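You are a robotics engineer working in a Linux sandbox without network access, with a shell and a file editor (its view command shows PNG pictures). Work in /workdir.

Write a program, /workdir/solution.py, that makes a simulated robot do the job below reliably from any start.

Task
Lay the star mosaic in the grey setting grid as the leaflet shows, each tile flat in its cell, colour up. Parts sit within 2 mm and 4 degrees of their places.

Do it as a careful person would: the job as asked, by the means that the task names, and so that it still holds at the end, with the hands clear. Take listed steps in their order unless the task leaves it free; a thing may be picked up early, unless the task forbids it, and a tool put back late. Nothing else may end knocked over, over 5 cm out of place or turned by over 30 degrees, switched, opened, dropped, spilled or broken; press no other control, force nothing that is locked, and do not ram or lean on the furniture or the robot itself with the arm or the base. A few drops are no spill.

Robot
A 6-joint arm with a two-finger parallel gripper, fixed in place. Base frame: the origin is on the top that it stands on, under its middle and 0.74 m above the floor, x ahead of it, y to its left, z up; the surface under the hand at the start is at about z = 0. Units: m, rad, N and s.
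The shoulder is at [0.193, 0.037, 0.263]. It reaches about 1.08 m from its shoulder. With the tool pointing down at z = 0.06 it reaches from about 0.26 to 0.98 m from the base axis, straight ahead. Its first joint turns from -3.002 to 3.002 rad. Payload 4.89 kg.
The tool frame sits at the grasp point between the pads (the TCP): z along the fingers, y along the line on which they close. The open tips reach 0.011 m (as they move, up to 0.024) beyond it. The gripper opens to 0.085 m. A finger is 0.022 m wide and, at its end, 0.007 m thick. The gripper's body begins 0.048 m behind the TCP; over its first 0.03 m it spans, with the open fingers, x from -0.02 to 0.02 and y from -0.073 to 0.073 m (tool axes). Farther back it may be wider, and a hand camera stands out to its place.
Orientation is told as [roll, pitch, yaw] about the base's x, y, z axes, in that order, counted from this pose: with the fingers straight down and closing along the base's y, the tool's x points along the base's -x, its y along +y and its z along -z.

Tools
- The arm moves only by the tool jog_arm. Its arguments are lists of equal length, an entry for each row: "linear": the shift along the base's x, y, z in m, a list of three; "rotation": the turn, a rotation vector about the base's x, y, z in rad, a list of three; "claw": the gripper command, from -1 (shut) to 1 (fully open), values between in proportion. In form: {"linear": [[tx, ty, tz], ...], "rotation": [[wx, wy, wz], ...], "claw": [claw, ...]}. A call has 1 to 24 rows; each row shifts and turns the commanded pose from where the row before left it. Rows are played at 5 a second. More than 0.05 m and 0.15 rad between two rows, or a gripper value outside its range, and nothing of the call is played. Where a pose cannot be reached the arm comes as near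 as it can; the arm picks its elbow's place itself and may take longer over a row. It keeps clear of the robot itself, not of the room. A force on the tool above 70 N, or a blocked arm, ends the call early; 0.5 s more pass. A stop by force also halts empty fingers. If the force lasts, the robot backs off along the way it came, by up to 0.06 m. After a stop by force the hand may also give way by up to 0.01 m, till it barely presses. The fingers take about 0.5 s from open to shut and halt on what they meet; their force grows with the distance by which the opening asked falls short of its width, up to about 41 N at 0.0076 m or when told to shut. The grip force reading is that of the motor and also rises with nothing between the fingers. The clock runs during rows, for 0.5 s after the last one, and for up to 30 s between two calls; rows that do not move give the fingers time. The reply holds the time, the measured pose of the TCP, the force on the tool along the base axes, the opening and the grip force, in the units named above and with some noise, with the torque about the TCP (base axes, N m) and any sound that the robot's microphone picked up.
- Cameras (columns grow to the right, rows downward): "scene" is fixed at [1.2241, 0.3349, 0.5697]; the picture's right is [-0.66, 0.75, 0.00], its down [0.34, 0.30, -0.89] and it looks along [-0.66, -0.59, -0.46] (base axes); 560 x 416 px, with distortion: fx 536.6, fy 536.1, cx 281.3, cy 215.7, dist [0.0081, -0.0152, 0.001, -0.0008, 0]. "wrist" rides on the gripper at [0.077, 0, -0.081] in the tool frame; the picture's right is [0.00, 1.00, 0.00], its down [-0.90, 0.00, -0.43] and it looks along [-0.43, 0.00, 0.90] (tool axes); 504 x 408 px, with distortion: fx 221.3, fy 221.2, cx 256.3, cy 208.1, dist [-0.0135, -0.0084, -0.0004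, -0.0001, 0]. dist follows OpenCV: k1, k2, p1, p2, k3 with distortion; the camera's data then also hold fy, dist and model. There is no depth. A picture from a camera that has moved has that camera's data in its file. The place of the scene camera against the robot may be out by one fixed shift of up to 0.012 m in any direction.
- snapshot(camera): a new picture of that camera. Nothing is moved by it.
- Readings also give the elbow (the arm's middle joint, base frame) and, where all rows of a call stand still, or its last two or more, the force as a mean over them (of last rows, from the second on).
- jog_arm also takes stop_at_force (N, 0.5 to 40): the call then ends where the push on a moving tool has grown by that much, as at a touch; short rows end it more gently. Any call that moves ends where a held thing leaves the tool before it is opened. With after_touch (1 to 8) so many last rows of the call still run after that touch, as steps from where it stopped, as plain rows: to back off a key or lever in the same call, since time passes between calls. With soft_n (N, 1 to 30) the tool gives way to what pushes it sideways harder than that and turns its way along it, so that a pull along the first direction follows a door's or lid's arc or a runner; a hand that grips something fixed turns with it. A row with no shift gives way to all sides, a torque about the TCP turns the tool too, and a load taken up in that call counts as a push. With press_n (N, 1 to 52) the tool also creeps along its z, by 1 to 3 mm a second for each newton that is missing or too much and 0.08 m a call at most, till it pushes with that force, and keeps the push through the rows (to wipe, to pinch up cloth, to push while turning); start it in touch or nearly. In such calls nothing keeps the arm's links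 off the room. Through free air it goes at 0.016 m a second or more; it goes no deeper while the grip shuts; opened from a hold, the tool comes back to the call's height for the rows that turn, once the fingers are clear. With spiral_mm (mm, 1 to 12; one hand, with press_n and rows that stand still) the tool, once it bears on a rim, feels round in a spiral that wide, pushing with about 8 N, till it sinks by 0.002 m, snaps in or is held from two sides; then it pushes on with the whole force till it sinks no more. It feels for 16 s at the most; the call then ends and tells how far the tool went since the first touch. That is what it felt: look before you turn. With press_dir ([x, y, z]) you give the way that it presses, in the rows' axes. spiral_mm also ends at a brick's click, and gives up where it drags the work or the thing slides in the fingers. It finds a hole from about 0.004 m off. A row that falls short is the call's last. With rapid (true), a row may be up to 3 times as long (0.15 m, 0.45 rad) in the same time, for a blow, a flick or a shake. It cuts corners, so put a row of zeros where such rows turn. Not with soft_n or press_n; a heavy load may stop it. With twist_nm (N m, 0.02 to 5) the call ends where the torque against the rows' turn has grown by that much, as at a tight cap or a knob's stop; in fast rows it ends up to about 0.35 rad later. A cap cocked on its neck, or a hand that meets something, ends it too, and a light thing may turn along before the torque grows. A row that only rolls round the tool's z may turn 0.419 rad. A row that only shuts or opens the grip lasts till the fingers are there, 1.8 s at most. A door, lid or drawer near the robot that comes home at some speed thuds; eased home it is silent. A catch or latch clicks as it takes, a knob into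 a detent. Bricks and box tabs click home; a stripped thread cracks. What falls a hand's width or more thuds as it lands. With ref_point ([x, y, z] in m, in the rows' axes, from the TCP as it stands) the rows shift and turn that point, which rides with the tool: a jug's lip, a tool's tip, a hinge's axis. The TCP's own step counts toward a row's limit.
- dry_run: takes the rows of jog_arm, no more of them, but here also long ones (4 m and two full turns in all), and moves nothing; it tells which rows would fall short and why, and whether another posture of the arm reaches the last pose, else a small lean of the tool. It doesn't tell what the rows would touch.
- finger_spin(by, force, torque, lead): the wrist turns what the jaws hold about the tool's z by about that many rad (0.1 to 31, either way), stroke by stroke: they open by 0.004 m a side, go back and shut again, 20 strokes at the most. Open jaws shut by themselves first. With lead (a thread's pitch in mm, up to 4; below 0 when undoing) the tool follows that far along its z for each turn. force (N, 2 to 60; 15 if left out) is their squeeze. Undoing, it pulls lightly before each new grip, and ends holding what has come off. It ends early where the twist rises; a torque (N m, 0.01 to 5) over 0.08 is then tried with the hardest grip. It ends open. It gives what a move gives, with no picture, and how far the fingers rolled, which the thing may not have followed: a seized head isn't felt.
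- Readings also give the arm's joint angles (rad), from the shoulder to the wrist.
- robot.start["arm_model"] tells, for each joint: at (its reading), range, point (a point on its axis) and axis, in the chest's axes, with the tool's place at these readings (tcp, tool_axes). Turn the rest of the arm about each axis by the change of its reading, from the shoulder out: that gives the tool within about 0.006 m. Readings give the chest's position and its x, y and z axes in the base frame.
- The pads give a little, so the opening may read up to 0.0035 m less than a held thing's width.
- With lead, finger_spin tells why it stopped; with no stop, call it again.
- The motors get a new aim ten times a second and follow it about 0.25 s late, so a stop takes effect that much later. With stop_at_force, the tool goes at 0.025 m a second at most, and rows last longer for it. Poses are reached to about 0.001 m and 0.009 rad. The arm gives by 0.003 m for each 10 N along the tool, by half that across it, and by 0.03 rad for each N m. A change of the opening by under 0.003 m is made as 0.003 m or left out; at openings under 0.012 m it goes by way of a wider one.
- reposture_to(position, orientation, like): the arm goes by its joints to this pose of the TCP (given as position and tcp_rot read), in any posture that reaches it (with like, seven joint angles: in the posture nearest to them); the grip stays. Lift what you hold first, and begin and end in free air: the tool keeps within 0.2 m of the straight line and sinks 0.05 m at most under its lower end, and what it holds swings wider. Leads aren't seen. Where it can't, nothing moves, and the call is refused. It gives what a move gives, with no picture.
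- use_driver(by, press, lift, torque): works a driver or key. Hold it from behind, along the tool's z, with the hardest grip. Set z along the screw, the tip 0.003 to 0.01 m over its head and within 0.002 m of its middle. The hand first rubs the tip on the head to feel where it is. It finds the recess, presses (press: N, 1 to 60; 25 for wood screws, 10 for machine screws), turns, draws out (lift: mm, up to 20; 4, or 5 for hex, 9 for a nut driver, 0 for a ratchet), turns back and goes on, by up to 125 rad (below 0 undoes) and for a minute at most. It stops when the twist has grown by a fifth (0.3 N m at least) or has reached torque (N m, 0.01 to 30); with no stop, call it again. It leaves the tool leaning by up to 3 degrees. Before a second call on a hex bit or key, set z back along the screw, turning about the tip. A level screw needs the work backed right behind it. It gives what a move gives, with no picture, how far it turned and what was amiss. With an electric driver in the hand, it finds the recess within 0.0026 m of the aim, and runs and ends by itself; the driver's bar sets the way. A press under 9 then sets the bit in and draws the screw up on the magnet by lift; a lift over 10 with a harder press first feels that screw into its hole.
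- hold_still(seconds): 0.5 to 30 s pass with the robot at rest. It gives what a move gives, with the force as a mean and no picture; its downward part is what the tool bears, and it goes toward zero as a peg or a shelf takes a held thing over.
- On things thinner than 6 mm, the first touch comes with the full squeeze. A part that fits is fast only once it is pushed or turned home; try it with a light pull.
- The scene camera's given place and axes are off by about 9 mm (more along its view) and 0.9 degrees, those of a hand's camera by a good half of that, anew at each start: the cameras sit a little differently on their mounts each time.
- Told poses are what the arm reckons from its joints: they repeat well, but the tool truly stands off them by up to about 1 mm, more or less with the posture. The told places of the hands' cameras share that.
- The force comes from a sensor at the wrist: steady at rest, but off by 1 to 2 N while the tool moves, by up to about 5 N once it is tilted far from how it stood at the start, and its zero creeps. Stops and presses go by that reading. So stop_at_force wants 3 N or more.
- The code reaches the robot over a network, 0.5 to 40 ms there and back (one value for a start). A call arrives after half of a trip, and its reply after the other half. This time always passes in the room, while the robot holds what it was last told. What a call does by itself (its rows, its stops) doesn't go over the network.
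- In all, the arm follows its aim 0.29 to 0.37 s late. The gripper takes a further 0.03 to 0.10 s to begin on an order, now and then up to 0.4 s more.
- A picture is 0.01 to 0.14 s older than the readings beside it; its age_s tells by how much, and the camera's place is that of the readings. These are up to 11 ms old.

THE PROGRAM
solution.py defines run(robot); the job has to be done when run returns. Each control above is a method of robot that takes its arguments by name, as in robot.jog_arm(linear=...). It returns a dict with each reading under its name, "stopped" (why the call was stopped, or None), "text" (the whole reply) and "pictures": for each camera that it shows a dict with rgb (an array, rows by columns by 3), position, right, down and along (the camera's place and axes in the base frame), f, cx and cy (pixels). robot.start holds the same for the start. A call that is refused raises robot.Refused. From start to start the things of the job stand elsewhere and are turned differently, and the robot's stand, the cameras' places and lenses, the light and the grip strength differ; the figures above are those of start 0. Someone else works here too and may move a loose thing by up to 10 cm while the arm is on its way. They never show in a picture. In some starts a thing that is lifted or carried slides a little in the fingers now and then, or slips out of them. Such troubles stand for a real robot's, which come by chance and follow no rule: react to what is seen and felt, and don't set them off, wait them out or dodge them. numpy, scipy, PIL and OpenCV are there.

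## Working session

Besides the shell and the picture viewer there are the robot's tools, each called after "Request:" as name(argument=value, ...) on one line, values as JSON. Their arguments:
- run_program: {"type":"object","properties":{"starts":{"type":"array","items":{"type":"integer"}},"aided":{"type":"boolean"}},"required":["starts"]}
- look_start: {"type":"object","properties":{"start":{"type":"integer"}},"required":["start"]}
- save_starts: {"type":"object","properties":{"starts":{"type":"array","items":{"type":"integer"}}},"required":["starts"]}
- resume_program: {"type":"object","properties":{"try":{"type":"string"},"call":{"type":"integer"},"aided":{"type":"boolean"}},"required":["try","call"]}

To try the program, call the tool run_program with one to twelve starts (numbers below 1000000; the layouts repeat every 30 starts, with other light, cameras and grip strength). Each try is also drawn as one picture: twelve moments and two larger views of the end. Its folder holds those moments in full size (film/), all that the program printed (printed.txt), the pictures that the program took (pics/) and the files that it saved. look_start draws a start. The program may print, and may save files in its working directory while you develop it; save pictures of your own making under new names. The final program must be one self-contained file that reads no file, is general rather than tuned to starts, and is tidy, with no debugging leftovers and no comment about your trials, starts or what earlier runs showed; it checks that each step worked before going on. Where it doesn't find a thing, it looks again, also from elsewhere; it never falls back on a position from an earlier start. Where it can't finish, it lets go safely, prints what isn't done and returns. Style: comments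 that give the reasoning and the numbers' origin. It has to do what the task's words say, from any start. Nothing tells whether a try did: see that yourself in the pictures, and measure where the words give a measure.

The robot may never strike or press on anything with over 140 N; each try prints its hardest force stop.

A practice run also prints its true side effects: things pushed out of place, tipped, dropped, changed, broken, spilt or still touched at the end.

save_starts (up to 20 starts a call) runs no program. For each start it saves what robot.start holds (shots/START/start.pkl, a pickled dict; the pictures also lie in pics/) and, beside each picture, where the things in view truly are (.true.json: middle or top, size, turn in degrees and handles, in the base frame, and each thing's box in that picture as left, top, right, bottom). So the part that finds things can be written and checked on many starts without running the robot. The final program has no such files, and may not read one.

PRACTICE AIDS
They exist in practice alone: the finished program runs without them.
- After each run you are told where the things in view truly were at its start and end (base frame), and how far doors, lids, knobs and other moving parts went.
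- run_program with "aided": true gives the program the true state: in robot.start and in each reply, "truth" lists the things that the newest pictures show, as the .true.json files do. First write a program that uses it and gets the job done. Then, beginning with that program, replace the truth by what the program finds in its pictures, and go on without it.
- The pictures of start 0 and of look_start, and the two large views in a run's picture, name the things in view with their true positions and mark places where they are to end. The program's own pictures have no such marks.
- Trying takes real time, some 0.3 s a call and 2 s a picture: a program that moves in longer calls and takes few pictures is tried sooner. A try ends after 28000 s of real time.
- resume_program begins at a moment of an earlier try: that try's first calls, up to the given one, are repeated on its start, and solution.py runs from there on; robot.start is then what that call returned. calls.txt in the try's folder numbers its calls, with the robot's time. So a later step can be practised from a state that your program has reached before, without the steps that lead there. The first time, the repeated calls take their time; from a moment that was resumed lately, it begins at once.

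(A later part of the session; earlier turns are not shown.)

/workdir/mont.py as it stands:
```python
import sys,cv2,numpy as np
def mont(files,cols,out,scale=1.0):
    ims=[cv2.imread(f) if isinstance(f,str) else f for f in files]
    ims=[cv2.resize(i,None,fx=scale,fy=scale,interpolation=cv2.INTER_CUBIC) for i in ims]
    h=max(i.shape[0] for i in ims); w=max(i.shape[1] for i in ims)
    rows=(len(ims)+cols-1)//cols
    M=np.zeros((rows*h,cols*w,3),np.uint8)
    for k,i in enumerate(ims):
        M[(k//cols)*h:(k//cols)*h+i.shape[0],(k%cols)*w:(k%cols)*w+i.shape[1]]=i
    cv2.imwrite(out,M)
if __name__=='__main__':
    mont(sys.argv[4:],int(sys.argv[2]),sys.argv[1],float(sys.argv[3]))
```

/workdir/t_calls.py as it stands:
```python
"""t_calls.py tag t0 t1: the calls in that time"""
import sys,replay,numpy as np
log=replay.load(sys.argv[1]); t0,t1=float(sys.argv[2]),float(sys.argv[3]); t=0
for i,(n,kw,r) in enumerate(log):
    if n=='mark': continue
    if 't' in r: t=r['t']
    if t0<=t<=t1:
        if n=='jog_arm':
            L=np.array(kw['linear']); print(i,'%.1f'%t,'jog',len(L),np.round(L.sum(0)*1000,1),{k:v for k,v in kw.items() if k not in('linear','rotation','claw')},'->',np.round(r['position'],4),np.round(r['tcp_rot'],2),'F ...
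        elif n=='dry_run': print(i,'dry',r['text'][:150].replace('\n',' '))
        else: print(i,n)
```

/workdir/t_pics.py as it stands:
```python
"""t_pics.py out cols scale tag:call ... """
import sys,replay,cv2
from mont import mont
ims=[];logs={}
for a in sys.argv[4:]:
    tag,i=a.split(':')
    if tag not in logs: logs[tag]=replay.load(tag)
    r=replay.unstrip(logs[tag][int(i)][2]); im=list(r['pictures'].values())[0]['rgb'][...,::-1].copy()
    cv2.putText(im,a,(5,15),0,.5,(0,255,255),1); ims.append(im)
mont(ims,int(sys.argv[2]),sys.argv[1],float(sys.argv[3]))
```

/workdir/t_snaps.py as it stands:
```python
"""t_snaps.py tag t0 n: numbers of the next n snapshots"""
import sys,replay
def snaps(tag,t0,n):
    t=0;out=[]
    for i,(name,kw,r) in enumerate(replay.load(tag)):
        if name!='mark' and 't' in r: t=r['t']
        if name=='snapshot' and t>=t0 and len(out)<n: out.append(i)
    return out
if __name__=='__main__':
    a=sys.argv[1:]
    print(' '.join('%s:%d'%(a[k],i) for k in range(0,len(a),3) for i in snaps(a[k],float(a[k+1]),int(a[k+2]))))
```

View /workdir/runs/025_start154/film.png

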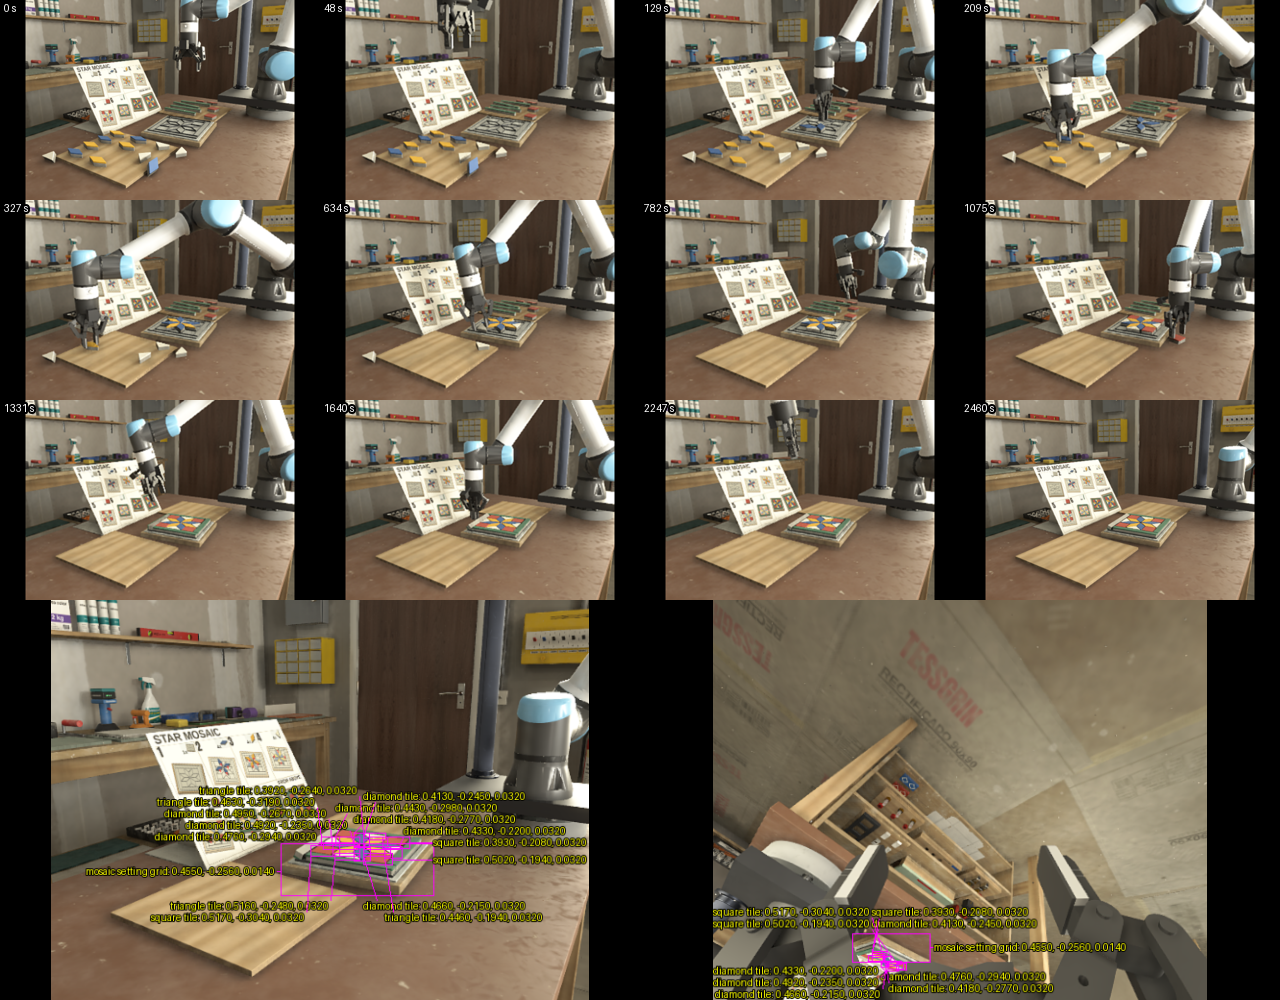

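```bash
cd /workdir; export OMP_NUM_THREADS=1; timeout 200 python t_pics.py v/a.png 3 1.0 $(python t_snaps.py 025_start154 1368 2) $(python t_snaps.py 025_start154 1604 7); timeout 100 python t_calls.py 025_start154 1620 1690 | grep -v dry; sed -n 55,140p runs/025_start154/dbg.txt
```

```text
108 1626.2 jog 24 [  8.    0.2 -19.1] {} -> [ 0.4729 -0.3513  0.1242] [-0.02  0.13 -0.94] F [-0.2, 0.0, 0.1] w 0.0088 None
109 1630.8 jog 20 [  4.    3.3 -15.1] {} -> [ 0.4766 -0.3489  0.1094] [-0.   -0.   -3.01] F [0.1, 0.2, -0.4] w 0.0088 None
110 1634.3 jog 12 [  0.1   0.1 -49.8] {'stop_at_force': 4} -> [ 0.477  -0.3483  0.066 ] [-0.   -0.   -3.01] F [0.2, -0.2, 0.6] w 0.0088 stopped in row 10: the force on the tool changed by as much as was asked; the commanded pose now lie
111 1639.8 jog 24 [  2.6 -19.8  -0.1] {'press_n': 6} -> [ 0.4791 -0.3683  0.0636] [-0.   -0.   -3.01] F [1.0, -0.5, 1.1] w 0.0088 None
112 1642.3 jog 9 [ 1. -8.  0.] {'press_n': 6} -> [ 0.4803 -0.3761  0.0476] [-0.   -0.   -3.01] F [0.4, -0.4, -0.2] w 0.0088 None
113 1644.0 jog 5 [ 0.2 -0.1 38.8] {} -> [ 0.4803 -0.376   0.0864] [-0.   -0.   -3.01] F [0.0, 0.1, -0.7] w 0.0088 None
115 1645.7 jog 4 [-48.4  21.3  57.4] {} -> [ 0.4328 -0.3546  0.1432] [ 0.   -0.   -3.01] F [0.1, -0.3, -0.5] w 0.0851 None
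116 snapshot
118 1651.0 jog 22 [ 48.8 -13.4   0.2] {} -> [ 0.481  -0.3682  0.1438] [ 0.    0.   -0.66] F [-0.1, -0.2, -0.3] w 0.0851 None
119 snapshot
121 1654.9 jog 15 [20.3 16.5 -4.5] {} -> [ 0.5012 -0.3516  0.1396] [ 0.3  -0.02  0.91] F [-0.2, -0.6, -0.3] w 0.0851 None
122 snapshot
124 1669.2 jog 11 [-37.4 -22.    5.5] {} -> [ 0.464  -0.3738  0.1449] [ 0.2  -0.22  0.1 ] F [0.3, -0.5, -1.0] w 0.0851 None
125 snapshot
127 1681.4 jog 5 [-71.2 104.2   4.2] {} -> [ 0.3925 -0.2696  0.1492] [ 0.  -0.   0.1] F [-0.1, -0.2, -0.9] w 0.0851 None
128 snapshot
129 1684.4 jog 2 [0. 0. 0.] {} -> [ 0.3927 -0.2697  0.1491] [ 0.  -0.   0.1] F [0.1, -0.4, -0.8] w 0.0851 None
130 1685.9 jog 4 [0. 0. 0.] {} -> [ 0.3927 -0.2697  0.1491] [ 0.  -0.   0.1] F [0.1, -0.5, -0.9] w 0.0851 None
132 1687.3 jog 2 [ 0.1  0.1 -0.1] {} -> [ 0.3927 -0.2697  0.1491] [ 0.  -0.   0.1] F [0.0, -0.4, -0.7] w 0.0851 None
133 snapshot
green bar at [ 0.469 -0.353  0.039] t=1604 f6 1.00
   follow 0.00 0 tilt 88
   score 0.47
   body 0.48 n1 tilt 165 low 35 | settled 0.00 n0 0.45
   body 0.60 n1 tilt 79 low 4 | settled 0.00 n0 0.47
   follow 0.60 1 tilt 88
   score 0.73
   body 0.55 n2 tilt 90 low 22 | settled 0.80 n1 0.34
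  roll over, level 41.7
  rolled [  4. -28.   2.] [ 0.4 -0.4 -0.2]
green bar at [ 0.459 -0.351  0.031] t=1644 f7 1.00
   follow 0.00 0 tilt 90
   follow 0.00 0 tilt 90
   follow 0.00 1 tilt 90
   body 0.37 n3 tilt 87 low 131 | settled 0.00 n1 0.40
   body 0.40 n3 tilt 90 low 41 | settled 0.00 n0 0.40
   body 0.44 n3 tilt 0 low 10 | settled 0.29 n3 0.37
   body 0.40 n3 tilt 0 low 36 | settled 0.00 n3 0.40
   body 0.42 n3 tilt 0 low 34 | settled 0.00 n3 0.42
   follow 0.00 1 tilt 90
   body 0.37 n3 tilt 132 low 96 | settled 0.00 n0 0.39
   body 0.37 n3 tilt 78 low 70 | settled 0.04 n1 0.40
   body 0.37 n3 tilt 46 low 95 | settled 0.15 n3 0.40
   body 0.37 n3 tilt 53 low 116 | settled 0.21 n2 0.40
   body 0.47 n3 tilt 0 low 23 | settled 0.98 n3 0.40
TROUBLE a green bar cannot be reached
green bar at [ 0.365 -0.272  0.036] t=1686 f8 1.00
   follow 0.00 1 tilt 0
   follow 0.00 2 tilt 0
   follow 0.33 3 tilt 0
   follow 0.52 3 tilt 0
  GONE
   note body 0.54 [ 0.555 -0.342  0.022]
   note body 0.39 [ 0.43  -0.363  0.022]
   note body 0.46 [ 0.41  -0.365  0.022]
   note body 0.41 [ 0.452 -0.358  0.022]
   note body 0.41 [0.54  0.152 0.022]
   note body 0.23 [-0.291 -0.407  0.022]
   note body 0.22 [-0.301 -0.437  0.022]
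   note body 0.44 [ 0.091 -0.73   0.022]
green bar at [ 0.066 -0.727  0.019] t=1725 f0 0.11
   score 0.28
   body 0.40 n1 tilt 180 low 9 | settled 0.00 n0 0.40
   body 0.40 n1 tilt 0 low 9 | settled 0.00 n1 0.40
   body 0.45 n1 tilt 119 low 83 | settled 0.00 n0 0.47
   body 0.45 n1 tilt 144 low 35 | settled 0.00 n0 0.32
   body 0.43 n2 tilt 134 low 38 | settled 0.00 n0 0.33
   body 0.45 n1 tilt 156 low 30 | settled 0.00 n0 0.48
   body 0.44 n2 tilt 56 low 40 | settled 0.00 n0 0.47
   body 0.42 n2 tilt 90 low 9 | settled 0.00 n0 0.42
   body 0.39 n3 tilt 90 low 9 | settled 0.00 n0 0.39
   body 0.40 n3 tilt 180 low 9 | settled 0.00 n0 0.40
   body 0.39 n3 tilt 121 low 80 | settled 0.00 n1 0.42
   body 0.39 n3 tilt 90 low 4 | settled 0.00 n0 0.39
   body 0.42 n2 tilt 0 low 0 | settled 0.00 n2 0.42
  GONE
   note body 0.48 [ 0.52  -0.336  0.022]
   note body 0.48 [ 0.422 -0.349  0.022]
   note body 0.50 [ 0.5   -0.344  0.022]
   note body 0.47 [ 0.452 -0.349  0.022]
green bar at [ 0.479 -0.348  0.016] t=1772 f0 0.20
   body 0.44 n1 tilt 180 low 40 | settled 0.00 n0 0.22
   body 0.42 n1 tilt 90 low 12 | settled 0.00 n0 0.21
   body 0.45 n1 tilt 180 low 1 | settled 0.00 n0 0.45
   body 0.45 n2 tilt 180 low 8 | settled 0.00 n0 0.45
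   follow 0.00 0 tilt 0
   body 0.39 n2 tilt 145 low 65 | settled 0.00 n0 0.41
   body 0.37 n2 tilt 0 low 40 | settled 0.00 n2 0.37
   body 0.42 n2 tilt 138 low 86 | settled 0.00 n0 0.45
   follow 0.00 0 tilt 0
   body 0.45 n2 tilt 90 low 6 | settled 0.00 n0 0.45
TROUBLE a green bar cannot be reached
green bar at [ 0.556 -0.267  0.015] t=1809 f1 1.00
   follow 0.00 0 tilt 90
   body 0.57 n1 tilt 90 low 9 | settled 0.00 n0 0.57
   follow 0.00 1 tilt 90
   body 0.45 n2 tilt 90 low 26 | settled 0.08 n1 0.37
  drag [-31. 238.   0.] tilt 0 touch -4.3 level 39.8 [-0.5  0.   2.1]
  dragged True [-3. 28.  1.] [-0.3  1.7  2.1]
green bar at [ 0.533 -0.233  0.035] t=1835 f2 1.00
   follow 0.00 0 tilt 90
   body 0.54 n1 tilt 74 low -35 | settled 0.00 n0 0.57
   follow 0.00 1 tilt 74
   body 0.45 n2 tilt 0 low 28 | settled 0.66 n2 0.37
   follow 0.55 2 tilt 0
   body 0.48 n2 tilt 0 low 27 | settled 0.64 n2 0.38
```

View /workdir/v/a.png

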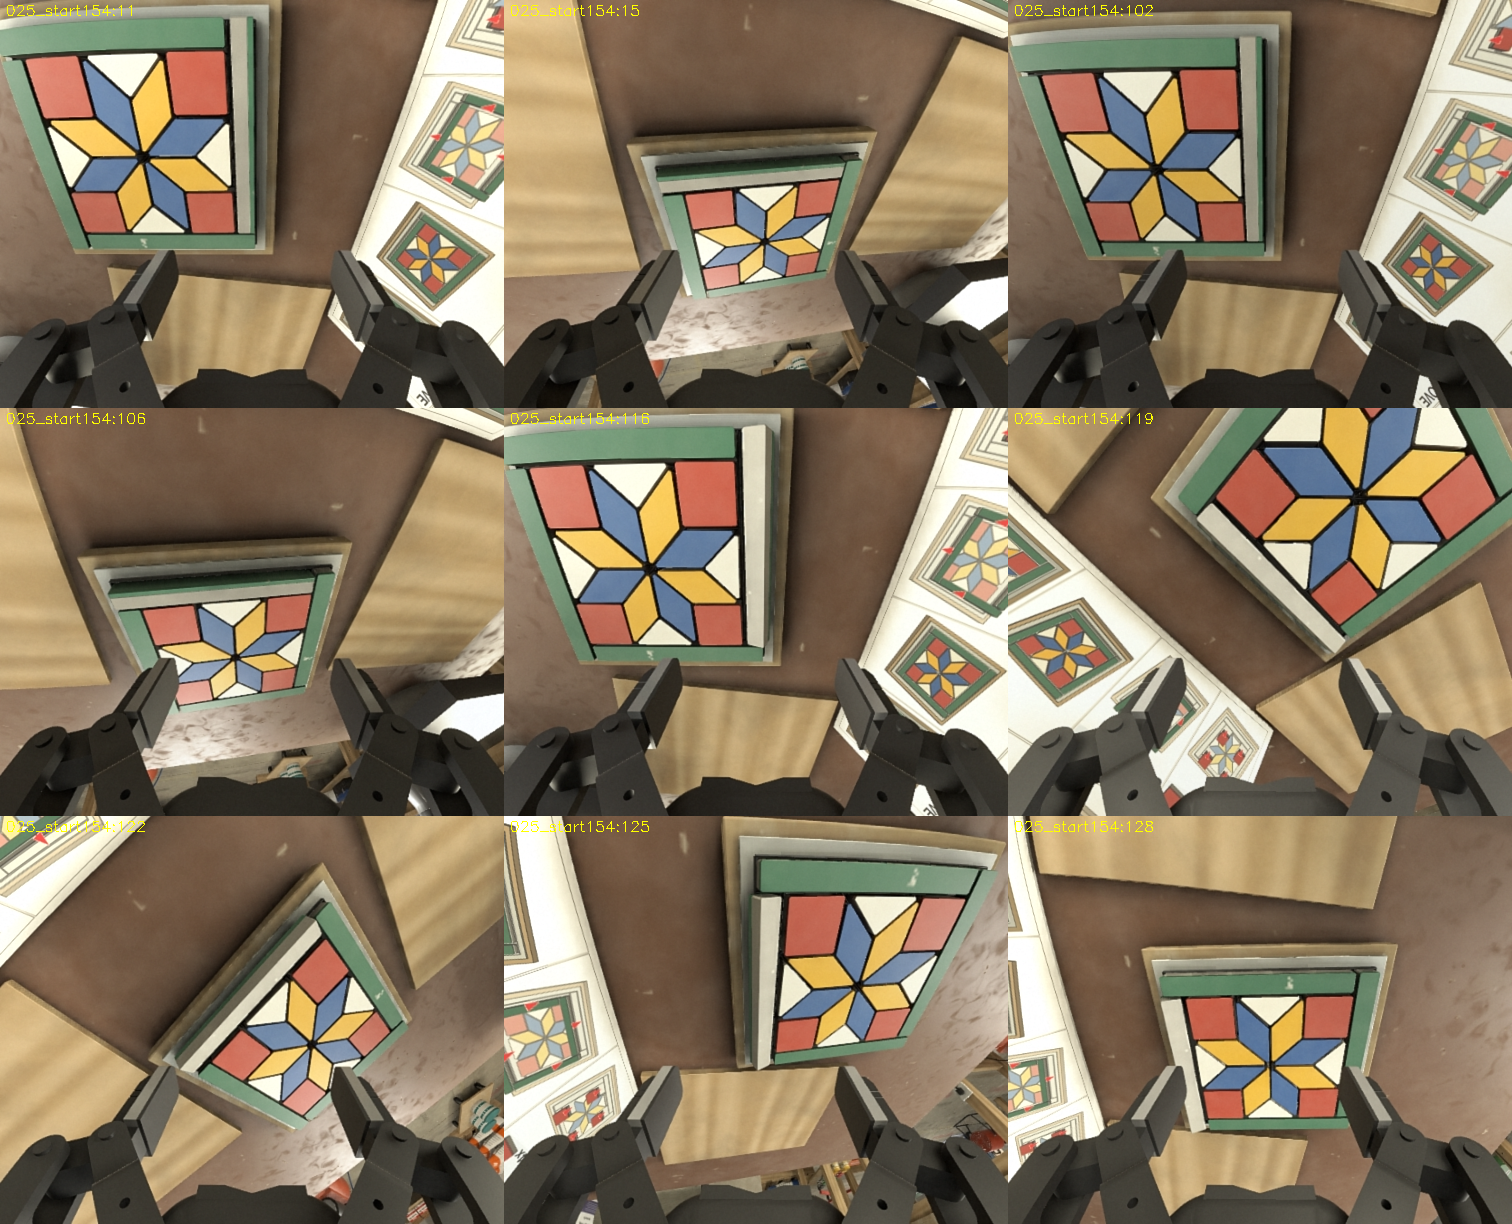

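```bash
cd /workdir; cat parts/60_grasps.py; cat parts/50_arm.py
```

```text
# ---------------------------------------------------------------- grasps
# The pads first hold 2.5 mm behind the finger tips, so 4 mm is the least for a pinch. A
# deeper one lets a tile slide a little without being lost, but with the tips resting on its
# neighbours it is then let go as far over its seat.
PINCH, LEAST_PINCH = 0.010, 0.004
PROBE_OPENING = 0.008       # the two tips side by side fit on the narrowest tile


class Tile:
    """A loose tile as last seen; `trust`, from 0 to 1, tells how clearly."""

    def __init__(self, kind, pose, trust):
        self.kind, self.pose, self.trust = kind, pose, trust
        self.failures = 0

    def covers(self, point):
        """Whether the point lies over the tile's face or within 5 mm of it."""
        local = self.pose.inverse()(point)
        beside = ((local - self.kind.rim) * self.kind.outward).sum(1).max()
        return beside < 0.005 and abs(local[2]) < 0.025

    @property
    def flat(self):
        return self.pose.R[2, 2] > np.cos(0.01)

    @property
    def solid(self):
        return self.pose(self.kind.solid)

    def tops(self):
        """Points of its upper surface: over its middle, then 0.6 of the way to its corners and
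        to the middles of its sides."""
        middle, planes = self.solid.mean(0), fence(self.solid, 0)
        corners = self.kind.corners - TILE_THICK / 2 * UP
        outer = self.pose(np.vstack([corners, (corners + np.roll(corners, 1, 0)) / 2]))
        points, planes = np.vstack([middle, middle + 0.6 * (outer - middle)]), planes[planes[:, 2] > 0.1]
        return points - np.outer(((points @ planes[:, :3].T + planes[:, 3]) / planes[:, 2]).max(1), UP)


class Grasp:
    """The tool's pose on a tile, given in the tile's frame. `held` is the tile's pose in the
    tool's frame once the pads have pulled it flush. Only a grasp at no cost is upright and
    can set the tile. It reaches `depth` past the tile's edge, and still holds if the tool
    stops short by `give`."""

    def __init__(self, tool, flush, width, depth=PINCH, cost=0.0):
        self.tool, self.held, self.width = tool, flush.inverse(), width
        self.cost, self.give, self.upright = cost, depth - LEAST_PINCH, bool(cost == 0)
        # 5.5 mm of play a side, and more where the pads come askew.
        askew = abs(tool.R[:, 2] @ flush.R[:, 1])
        self.opening = min(width + 0.011 + 0.02 * askew, MAX_OPENING)


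def tool_at(axes, tips, width):
    """The tool's pose that has its finger tips' middle at the point `tips`."""
    return Pose(axes, tips - axes[:, 2] * tip_reach(width))


def upright_grasps(kind):
    tools = [tool_at(grip.frame.R @ TOOL_DOWN, grip.frame.p - PINCH * UP, grip.width)
             for grip in kind.grips]
    return [Grasp(tool, tool, grip.width) for tool, grip in zip(tools, kind.grips)]


def tip_points(width, opening):
    """Points on the two finger tips, open and closed, in the tool frame."""
    return np.vstack([box((-PAD_HALF, 0, PAD_HALF),
                          np.outer((1, -1), (gap / 2, gap / 2 + PAD_THICK)).ravel(),
                          (tip_reach(gap),)) for gap in (width, opening)])


PROBE_TIPS = tip_points(PROBE_OPENING, PROBE_OPENING)
LEAN_STEP = np.radians(7.5)
PITCHES = LEAN_STEP * np.arange(-9, 10)
PITCHED = np.array([TOOL_DOWN @ turn([0, pitch, 0]) for pitch in PITCHES])
ROLLS = np.radians([45, -45, 50, -50, 54, -54])     # any more, and a finger meets the ground
HOPELESS = 10


def plain_costs(kind, ups):
    """What it costs to let a tile go whose frame has these directions up. Each kind falls face
    up from 44 degrees. A short tile may also be stood on end, to topple onto a side."""
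    standing = (ups[:, 2] > -0.1) & (kind.radius < 0.05)
    return np.where(ups[:, 2] > 0.72, 2 - 2 * ups[:, 2],
                    np.where(standing, 2.5 - 1.5 * ups[:, 2], HOPELESS))


def rolling_costs(kind, held, roll):
    """What it costs to lean a tile sideways past its balance, so that it rolls from one of its
    faces onto the next: from a side to face up, or from face down to a side."""
    before, after = ((turn([quarter * np.sign(roll), 0, 0]) @ PITCHED)[:, 2] @ held.R
                     for quarter in (0, np.pi / 2))
    steady = np.maximum(*((ups @ kind.normals.T).min(1) for ups in (before, after)))
    above, aside = (-(ups @ (kind.solid - kind.solid.mean(0)).T).min(1) for ups in (before, after))
    falls = abs(roll) > np.arctan2(aside, above) + np.radians(4)
    costs = np.where(after[:, 2] > 0.9, 0.4, np.where(before[:, 2] < -0.9, 2, HOPELESS))
    return np.where(falls & (steady < -0.999), costs + 0.01 * abs(roll), HOPELESS)


class Lowering:
    """The best way to lay down a tile that is held so: the tool's `axes`, whether the tile is
    then `rolled`, the `opening` that lets it go, and the `cost` of it all."""

    def __init__(self, kind, held, width):
        self.kind, self.held, boxes = kind, held, hand_boxes(width)
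        pads, rest, ways = np.vstack(boxes[:2]), np.vstack(boxes[2:] + [HAND_BULK]), []
        for roll in (0, *ROLLS):
            axes = turn([roll, 0, 0]) @ PITCHED
            foot = (axes[:, 2] @ held(kind.solid).T).min(1)
            # The hand has to clear a board, unless it rolls the tile, which it does in the open.
            clear = (((axes[:, 2] @ pads.T).min(1) > foot - (0.001 if roll else 0.004))
                     & ((axes[:, 2] @ rest.T).min(1) > foot + (0.003 if roll else 0.011)))
            costs = 2 * HOPELESS * ~clear + 0.001 * np.abs(PITCHES) + (
                rolling_costs(kind, held, roll) if roll
                else plain_costs(kind, axes[:, 2] @ held.R))
            best = costs.argmin()
            ways.append((costs[best] + 0.5 * abs(PITCHES[best]), axes[best], bool(roll)))
        self.cost, self.axes, self.rolled = min(ways, key=lambda way: way[0])
        toppling = self.axes[2] @ held.R[:, 2] < 0.72
        self.opening = width + 0.004 if self.rolled else MAX_OPENING if toppling else width + 0.014

    def release(self, tool):
        """The way of the opened hand from this pose, and the tile's pose after it. A tile that
        rolls leans on the lower finger, which is drawn out from under it."""
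        pose = tool @ self.held
        if not self.rolled:
            return [tool], levelled(pose)
        ahead = -unit(at_height(tool.R[:, 1] * tool.R[2, 1], 0))
        solid = pose(self.kind.solid)
        edge = solid[solid[:, 2].argmin()]
        fall = turn(angle_of(abs(tool.R[2, 1])) * np.cross(UP, ahead))
        # Each millimetre that the finger rises under the tile turns it back by 6 degrees.
        path = [tool.shifted(0.005 * ahead), tool.shifted(0.035 * ahead + 0.002 * UP)]
        return path, Pose(fall, edge - fall @ edge) @ pose


def deep_grasp(tile, grip, flush, roll, deepest):
    """The grasp with the pads turned by `roll` from the axes `flush`, as deep as the ground
    allows, up to `deepest`; or None if that is too little."""
    axes = flush @ turn([roll, 0, 0])
    world = tile.pose.R @ axes
    if world[2, 2] > -0.55:
        return None
    weights = np.exp(-grip.patch @ flush[:, 2] / 0.004)
    anchor = weights @ grip.patch / weights.sum()
    tips = anchor + grip.width / 2 * abs(np.sin(roll)) * axes[:, 2]
    points = tip_points(grip.width, grip.width + 0.011)

    def depth_to(level):
        lowest = (tile.pose @ tool_at(axes, tips, grip.width))(points)[:, 2].min()
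        return (level - lowest) / world[2, 2]

    # A tile on the table may lie against a board, which then stops a finger. The lower
    # corner of a leaning pad gets deepest, so the hold is moved to 5.5 mm from that.
    ground = tile.solid[:, 2].min()
    board = max(ground, BOARD_THICK)
    if depth_to(board) < 0.007 and abs(world[2, 0]) > 0.2:
        tips = tips + 0.0055 * np.sign(world[2, 0]) * axes[:, 0]
    depth = min(deepest, depth_to(ground + 0.002))
    if depth < 0.0045:
        return None
    cost = 1 + angle_of(-world[2, 2]) + 4 * abs(roll) + 150 * np.clip(0.007 - depth_to(board), 0, 0.01)
    tool = tool_at(axes, tips + depth * axes[:, 2], grip.width)
    return Grasp(tool, Pose(flush @ axes.T, anchor) @ tool.shifted(-anchor), grip.width, depth,
                 cost)


def fetching_grasps(tile):
    """Deep grasps with a leaning tool, for a tile that does not lie flat and face up, or
    lies where the upright tool cannot go."""
    kind, grasps = tile.kind, []
    for grip, steps in itertools.product(kind.grips + kind.spare, range(-24, 24)):
        flush = grip.frame.R @ turn([0, steps * LEAN_STEP, 0]) @ TOOL_DOWN
        if tile.pose.R[2] @ flush[:, 2] > -0.2:
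            continue
        # For rolling, the lower finger has to end 11.5 mm short of the edge that stands.
        room = (kind.solid @ flush[:, 2]).max() - (grip.patch @ flush[:, 2]).min()
        for deepest in (0.009, np.clip(room - 0.0115, 0.0045, 0.009)):
            own = list(filter(None, (deep_grasp(tile, grip, flush, roll, deepest)
                                     for roll in (0, -0.15, 0.15, -0.3, 0.3, -0.5, 0.5))))
            if own and (cost := Lowering(kind, own[0].held, grip.width).cost) < HOPELESS:
                for grasp in own:
                    grasp.cost += cost + (grip in kind.spare)
                grasps += own
                break
    return grasps


# ---------------------------------------------------------------- moving
class Trouble(Exception):
    """A step did not work out; the hand is safe and the step may be tried anew."""


class Stuck(Exception):
    """The job cannot be carried on."""


# Whatever travels stays this high: the laid tiles reach 41 mm, a stray one on them 57 mm.
TRAVEL_Z = 0.062
# The hand behind the fingers (body, camera and the box opposite it), as seen in pictures.
# The points are 2 cm apart, so that no edge of the leaflet gets far between them.
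HAND_BULK = np.vstack([
    box(np.linspace(-0.04, 0.04, 5), np.linspace(-0.05, 0.05, 6), np.linspace(-0.16, -0.08, 5)),
    box(np.linspace(-0.068, 0.1, 9), (-0.016, 0.016), (-0.062, -0.08, -0.1))])
JOINT_RADIUS, ELBOW_RADIUS = 0.06, 0.08
# Parts of the robot's stand, as measured in pictures, and places from which to see under it.
SLAB = box((-0.2, 0.16), (-0.21, 0.14), (0.07, 0.10))
POLE = box((-0.16, -0.07), (-0.19, -0.1), (0.1, 1.5))
UNDER_SLAB = at_height([(0.02, -0.18), (0.13, -0.15), (0.13, 0.08), (0.05, 0.12)], 0.02)
ROW_GRAIN = np.array([1e-4] * 3 + [np.radians(0.01)] * 3)   # the robot rounds each row to this


def fence(corners, margin):
    """The planes that bound a convex solid, moved outward by `margin`."""
    return ConvexHull(corners).equations - [0, 0, 0, margin]


def clearance(points, fences):
    """No more than the points' least distance from these solids; negative inside one."""
    return min((points @ planes[:, :3].T + planes[:, 3]).max(1).min() for planes in fences)


def robot_solids(shoulder):
    """The robot's pedestal, the slab on it, its column and the pole behind that."""
    ring = np.array([turn_z(k * np.pi / 6)[:, 0] for k in range(12)])
    column = at_height(shoulder, 0.1) + 0.075 * ring
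    return [np.vstack([0.11 * ring, 0.11 * ring + 0.07 * UP]),
            SLAB, np.vstack([column, column + 0.24 * UP]), POLE]


class Arm:
    """The robot with its newest readings. Rows add up on the commanded pose, so that is
    kept track of as `aim`; `arrived` is where the last journey ended. `load` holds the corners of a carried tile, in the tool frame.
    On its way, all of the hand and its load stay above `level`."""

    def __init__(self, robot):
        self.robot = robot
        self.kinematics = Kinematics(robot.start)
        self.fences = [fence(solid, 0.005) for solid in robot_solids(self.kinematics.shoulder)]
        self.mount, self.gains = np.zeros(6), np.ones(3)
        self.load, self.level = np.zeros((0, 3)), TRAVEL_Z
        self.asked = MAX_OPENING
        self.note(robot.start)
        self.aim, self.arrived, self.landings = self.pose, self.pose, 1

    def note(self, reading):
        self.reading = reading
        self.pose = tool_pose(reading)
        self.opening = reading["gripper_width"]
        self.force = np.array(reading["wrist_force"])
        self.joints = np.array(reading["joint angles"])[self.kinematics.used]
        self.posture = OUTWARD if self.joints[4] > 0 else INWARD

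    def bearing(self, point):
        return np.arctan2(*(point - self.kinematics.shoulder)[1::-1])

    def look(self):
        picture = self.robot.snapshot(camera="wrist")["pictures"]["wrist"]
        return View(picture, self.reading, self.mount, self.gains)

    def rows(self, poses, step, swing=0.13):
        """Shifts and turns, no larger than `step` and `swing`, that lead through `poses`."""
        rows = []
        for before, after in zip(poses, poses[1:]):
            change = np.r_[after.p - before.p, turn_of(after.R @ before.R.T)]
            count = int(max(np.linalg.norm(change[:3]) / step,
                            np.linalg.norm(change[3:]) / swing)) + 1
            rows += [change / count] * count
        return np.array(rows)

    def arguments(self, rows):
        return dict(linear=rows[:, :3].tolist(), rotation=rows[:, 3:].tolist(),
                    claw=[2 * self.asked / MAX_OPENING - 1] * len(rows))

    def play(self, rows, opening=None, **options):
        """Returns whether the arm was stopped, or fell short."""
        if opening is not None:
            self.asked = float(np.clip(opening, 0, MAX_OPENING))
        rows = np.diff(np.rint(np.cumsum(rows, 0) / ROW_GRAIN), axis=0, prepend=0) * ROW_GRAIN
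        # A last row at rest lets the arm, which follows 0.35 s late, settle for the readings.
        rows = np.vstack([rows, np.zeros(6)])
        for first in range(0, len(rows), 24):
            self.note(self.robot.jog_arm(**self.arguments(rows[first:first + 24]), **options))
            if self.reading["stopped"]:
                break
        for row in rows:
            self.aim = Pose(turn(row[3:]) @ self.aim.R, self.aim.p + row[:3])
        off = self.aim.inverse() @ self.pose
        stopped = bool(self.reading["stopped"]) or np.linalg.norm(off.p) > 0.005
        # After a stop only the readings tell the commanded pose. The joints' dead band puts
        # each landing up to 0.5 mm beside it, so the landings since then are averaged.
        self.landings = 1 if stopped or "press_n" in options else min(self.landings + 1, 8)
        self.aim = self.aim.nudged(np.r_[turn_of(off.R), off.p] / self.landings)
        return stopped

    def move(self, poses, opening=None, step=0.045):
        """Go through `poses` in straight lines."""
        if self.play(self.rows([self.aim] + poses, step), opening):
            raise Trouble(f"the arm did not get through: {self.reading['stopped']}")

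    def feel(self, target, opening=None, slow=0.012):
        """Go to `target`, the last `slow` of the way in 2 mm rows, which stop gently.
        Returns whether it touched something, with 4 N, twice the sensor's error in motion."""
        way = target.p - self.aim.p
        near = target.shifted(-unit(way) * min(slow, np.linalg.norm(way)))
        rows = np.vstack([self.rows([self.aim, near], 0.02), self.rows([near, target], 0.002)])
        return self.play(rows, opening, stop_at_force=4)

    def rise(self, first=0.0):
        """Go up to the level of travel: by `first` straight up, then back along the tool's
        axis, and straight up again where the arm cannot go farther back. If neither will do,
        it leaves by the way it came."""
        start, outline = self.aim.shifted(first * UP), self.outline(self.opening)
        height = max(0, self.level - start(outline)[:, 2].min())
        for share in (1, 0.6, 0.3, 0):
            corner = start.shifted(share * height * start.R[:, 2] / start.R[2, 2])
            path = [start, corner, corner.shifted((1 - share) * height * UP)]
            if start.tilt < 0.05 or height < 0.002 or (
                    all(self.clear_joints(pose, self.posture, outline) is not None for pose in path[1:])
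                    and self.in_reach(path, ())):
                break
        else:
            back = self.arrived.shifted(max(0, self.level - self.arrived(outline)[:, 2].min()) * UP)
            path = [start, start.shifted(height / 2 * UP), back]
        self.move(path, step=0.02)

    def grip(self, opening):
        self.move([self.aim], opening)

    def outline(self, opening):
        parts = hand_boxes(opening)
        between = [(link[:-4] + link[4:]) / 2 for link in parts[2:]]
        return np.vstack(parts + between + [HAND_BULK, self.load])

    def clear_joints(self, pose, posture, outline, margin=0.0):
        """The joint angles for this pose if the arm can stand there, else None."""
        solution = self.kinematics.solve(pose, posture)
        if solution is None or not self.kinematics.allows(solution[0]):
            return None
        joints, (elbow, *wrist) = solution
        links = np.vstack([np.linspace(elbow, wrist[0], 5), wrist])
        if (clearance(pose(outline), self.fences) > margin
                and clearance(links, self.fences) > JOINT_RADIUS
                and clearance(elbow[None], self.fences) > ELBOW_RADIUS
                and links[:, 2].min() > TRAVEL_Z + JOINT_RADIUS):
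            return joints
        return None

    def in_reach(self, path, then):
        """The robot's own word on this path, which also covers its links meeting each other."""
        picked = [path[k] for k in np.unique(np.linspace(0, len(path) - 1, 12).astype(int))]
        rows = self.rows([self.aim, *picked, *then], 1.0, 2.0)
        return "fall short" not in self.robot.dry_run(**self.arguments(rows))["text"]

    def paths(self, target, outline):
        """Clear paths to `target` in the present posture, the lowest first. They follow the
        joints' straight line, so the wrist unwinds within its range, but at a set height."""
        ends = [self.kinematics.solve(pose, self.posture) for pose in (self.aim, target)]
        first, last = (self.joints if end is None else end[0] for end in ends)
        count = int(max(np.abs(last - first).max() / 0.11,
                        np.linalg.norm(target.p - self.aim.p) / 0.035)) + 1
        shares = np.arange(1, count + 1) / count
        poses = [self.kinematics.pose_at(first + share * (last - first)) for share in shares]
        # The path keeps 12 mm more room than it must, if it can. Where the arm has been
        # stopped outside its own bounds, it has two steps to get back into them.
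        room = min(clearance(pose(outline), self.fences) for pose in (self.aim, target)) - 0.002
        checked = 1 if self.clear_joints(self.aim, self.posture, outline, room) is not None else 3
        for margin, floor in itertools.product((0.012, 0), (self.level, 0.12, 0.2, 0.31)):
            path = []
            for share, pose in zip(np.r_[0, shares], [self.aim] + poses):
                z = max(self.aim.p[2] + share * (target.p[2] - self.aim.p[2]),
                        floor - (outline @ pose.R[2]).min())
                path.append(Pose(pose.R, at_height(pose.p, z)))
            if all(self.clear_joints(pose, self.posture, outline, min(margin, room)) is not None
                   for pose in path[checked:]):
                # The arm cuts corners, so it rests a row where the path turns up or down.
                rise = [path[0]] * 2 if path[0].p[2] > self.aim.p[2] + 0.004 else []
                sink = [path[-1], target] if path[-1].p[2] > target.p[2] + 0.004 else []
                yield rise + path[1:] + sink

    def travel(self, target, posture, opening=None, then=()):
        """Go to `target` by a clear path, provided that the poses `then` can follow it.
        Returns whether there was such a path."""
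        outline = self.outline(self.opening if opening is None else opening)
        if any(self.clear_joints(pose, posture, outline) is None for pose in (target, *then)):
            return False
        if posture != self.posture and not self.change_posture(posture):
            return False
        for path in itertools.islice(self.paths(target, outline), 2):
            if self.in_reach(path, then):
                self.move(path, opening)
                self.arrived = target
                return True
        return False

    def change_posture(self, posture):
        """Fold the wrist over at the nearest place where its swing is clear of everything."""
        outline = self.outline(self.opening)
        places = [(bearing, radius) for bearing in np.arange(-1.4, 1.41, 0.2)
                  for radius in (0.36, 0.44)]
        for bearing, radius in sorted(places, key=lambda place: abs(place[0] - self.joints[0])):
            point = at_height(self.kinematics.shoulder, 0.2) + radius * turn_z(bearing)[:, 0]
            poses = [Pose(turn_z(bearing - side * np.pi / 2) @ TOOL_DOWN, point)
                     for side in (self.posture, posture)]
            first, last = (self.clear_joints(pose, side, outline)
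                           for pose, side in zip(poses, (self.posture, posture)))
            if first is None or last is None:
                continue
            swing = [self.kinematics.pose_at(joints) for joints in np.linspace(first, last, 13)]
            if min(clearance(pose(outline), self.fences) for pose in swing) < 0.03:
                continue
            if not self.travel(poses[0], self.posture):
                continue
            try:
                self.note(self.robot.reposture_to(
                    position=point.tolist(), like=self.kinematics.as_read(last),
                    orientation=Rotation.from_matrix(poses[1].R @ TOOL_DOWN).as_euler("xyz").tolist()))
            except self.robot.Refused:
                continue
            self.aim, self.landings = self.pose, 1
            return self.posture == posture
        return False
```

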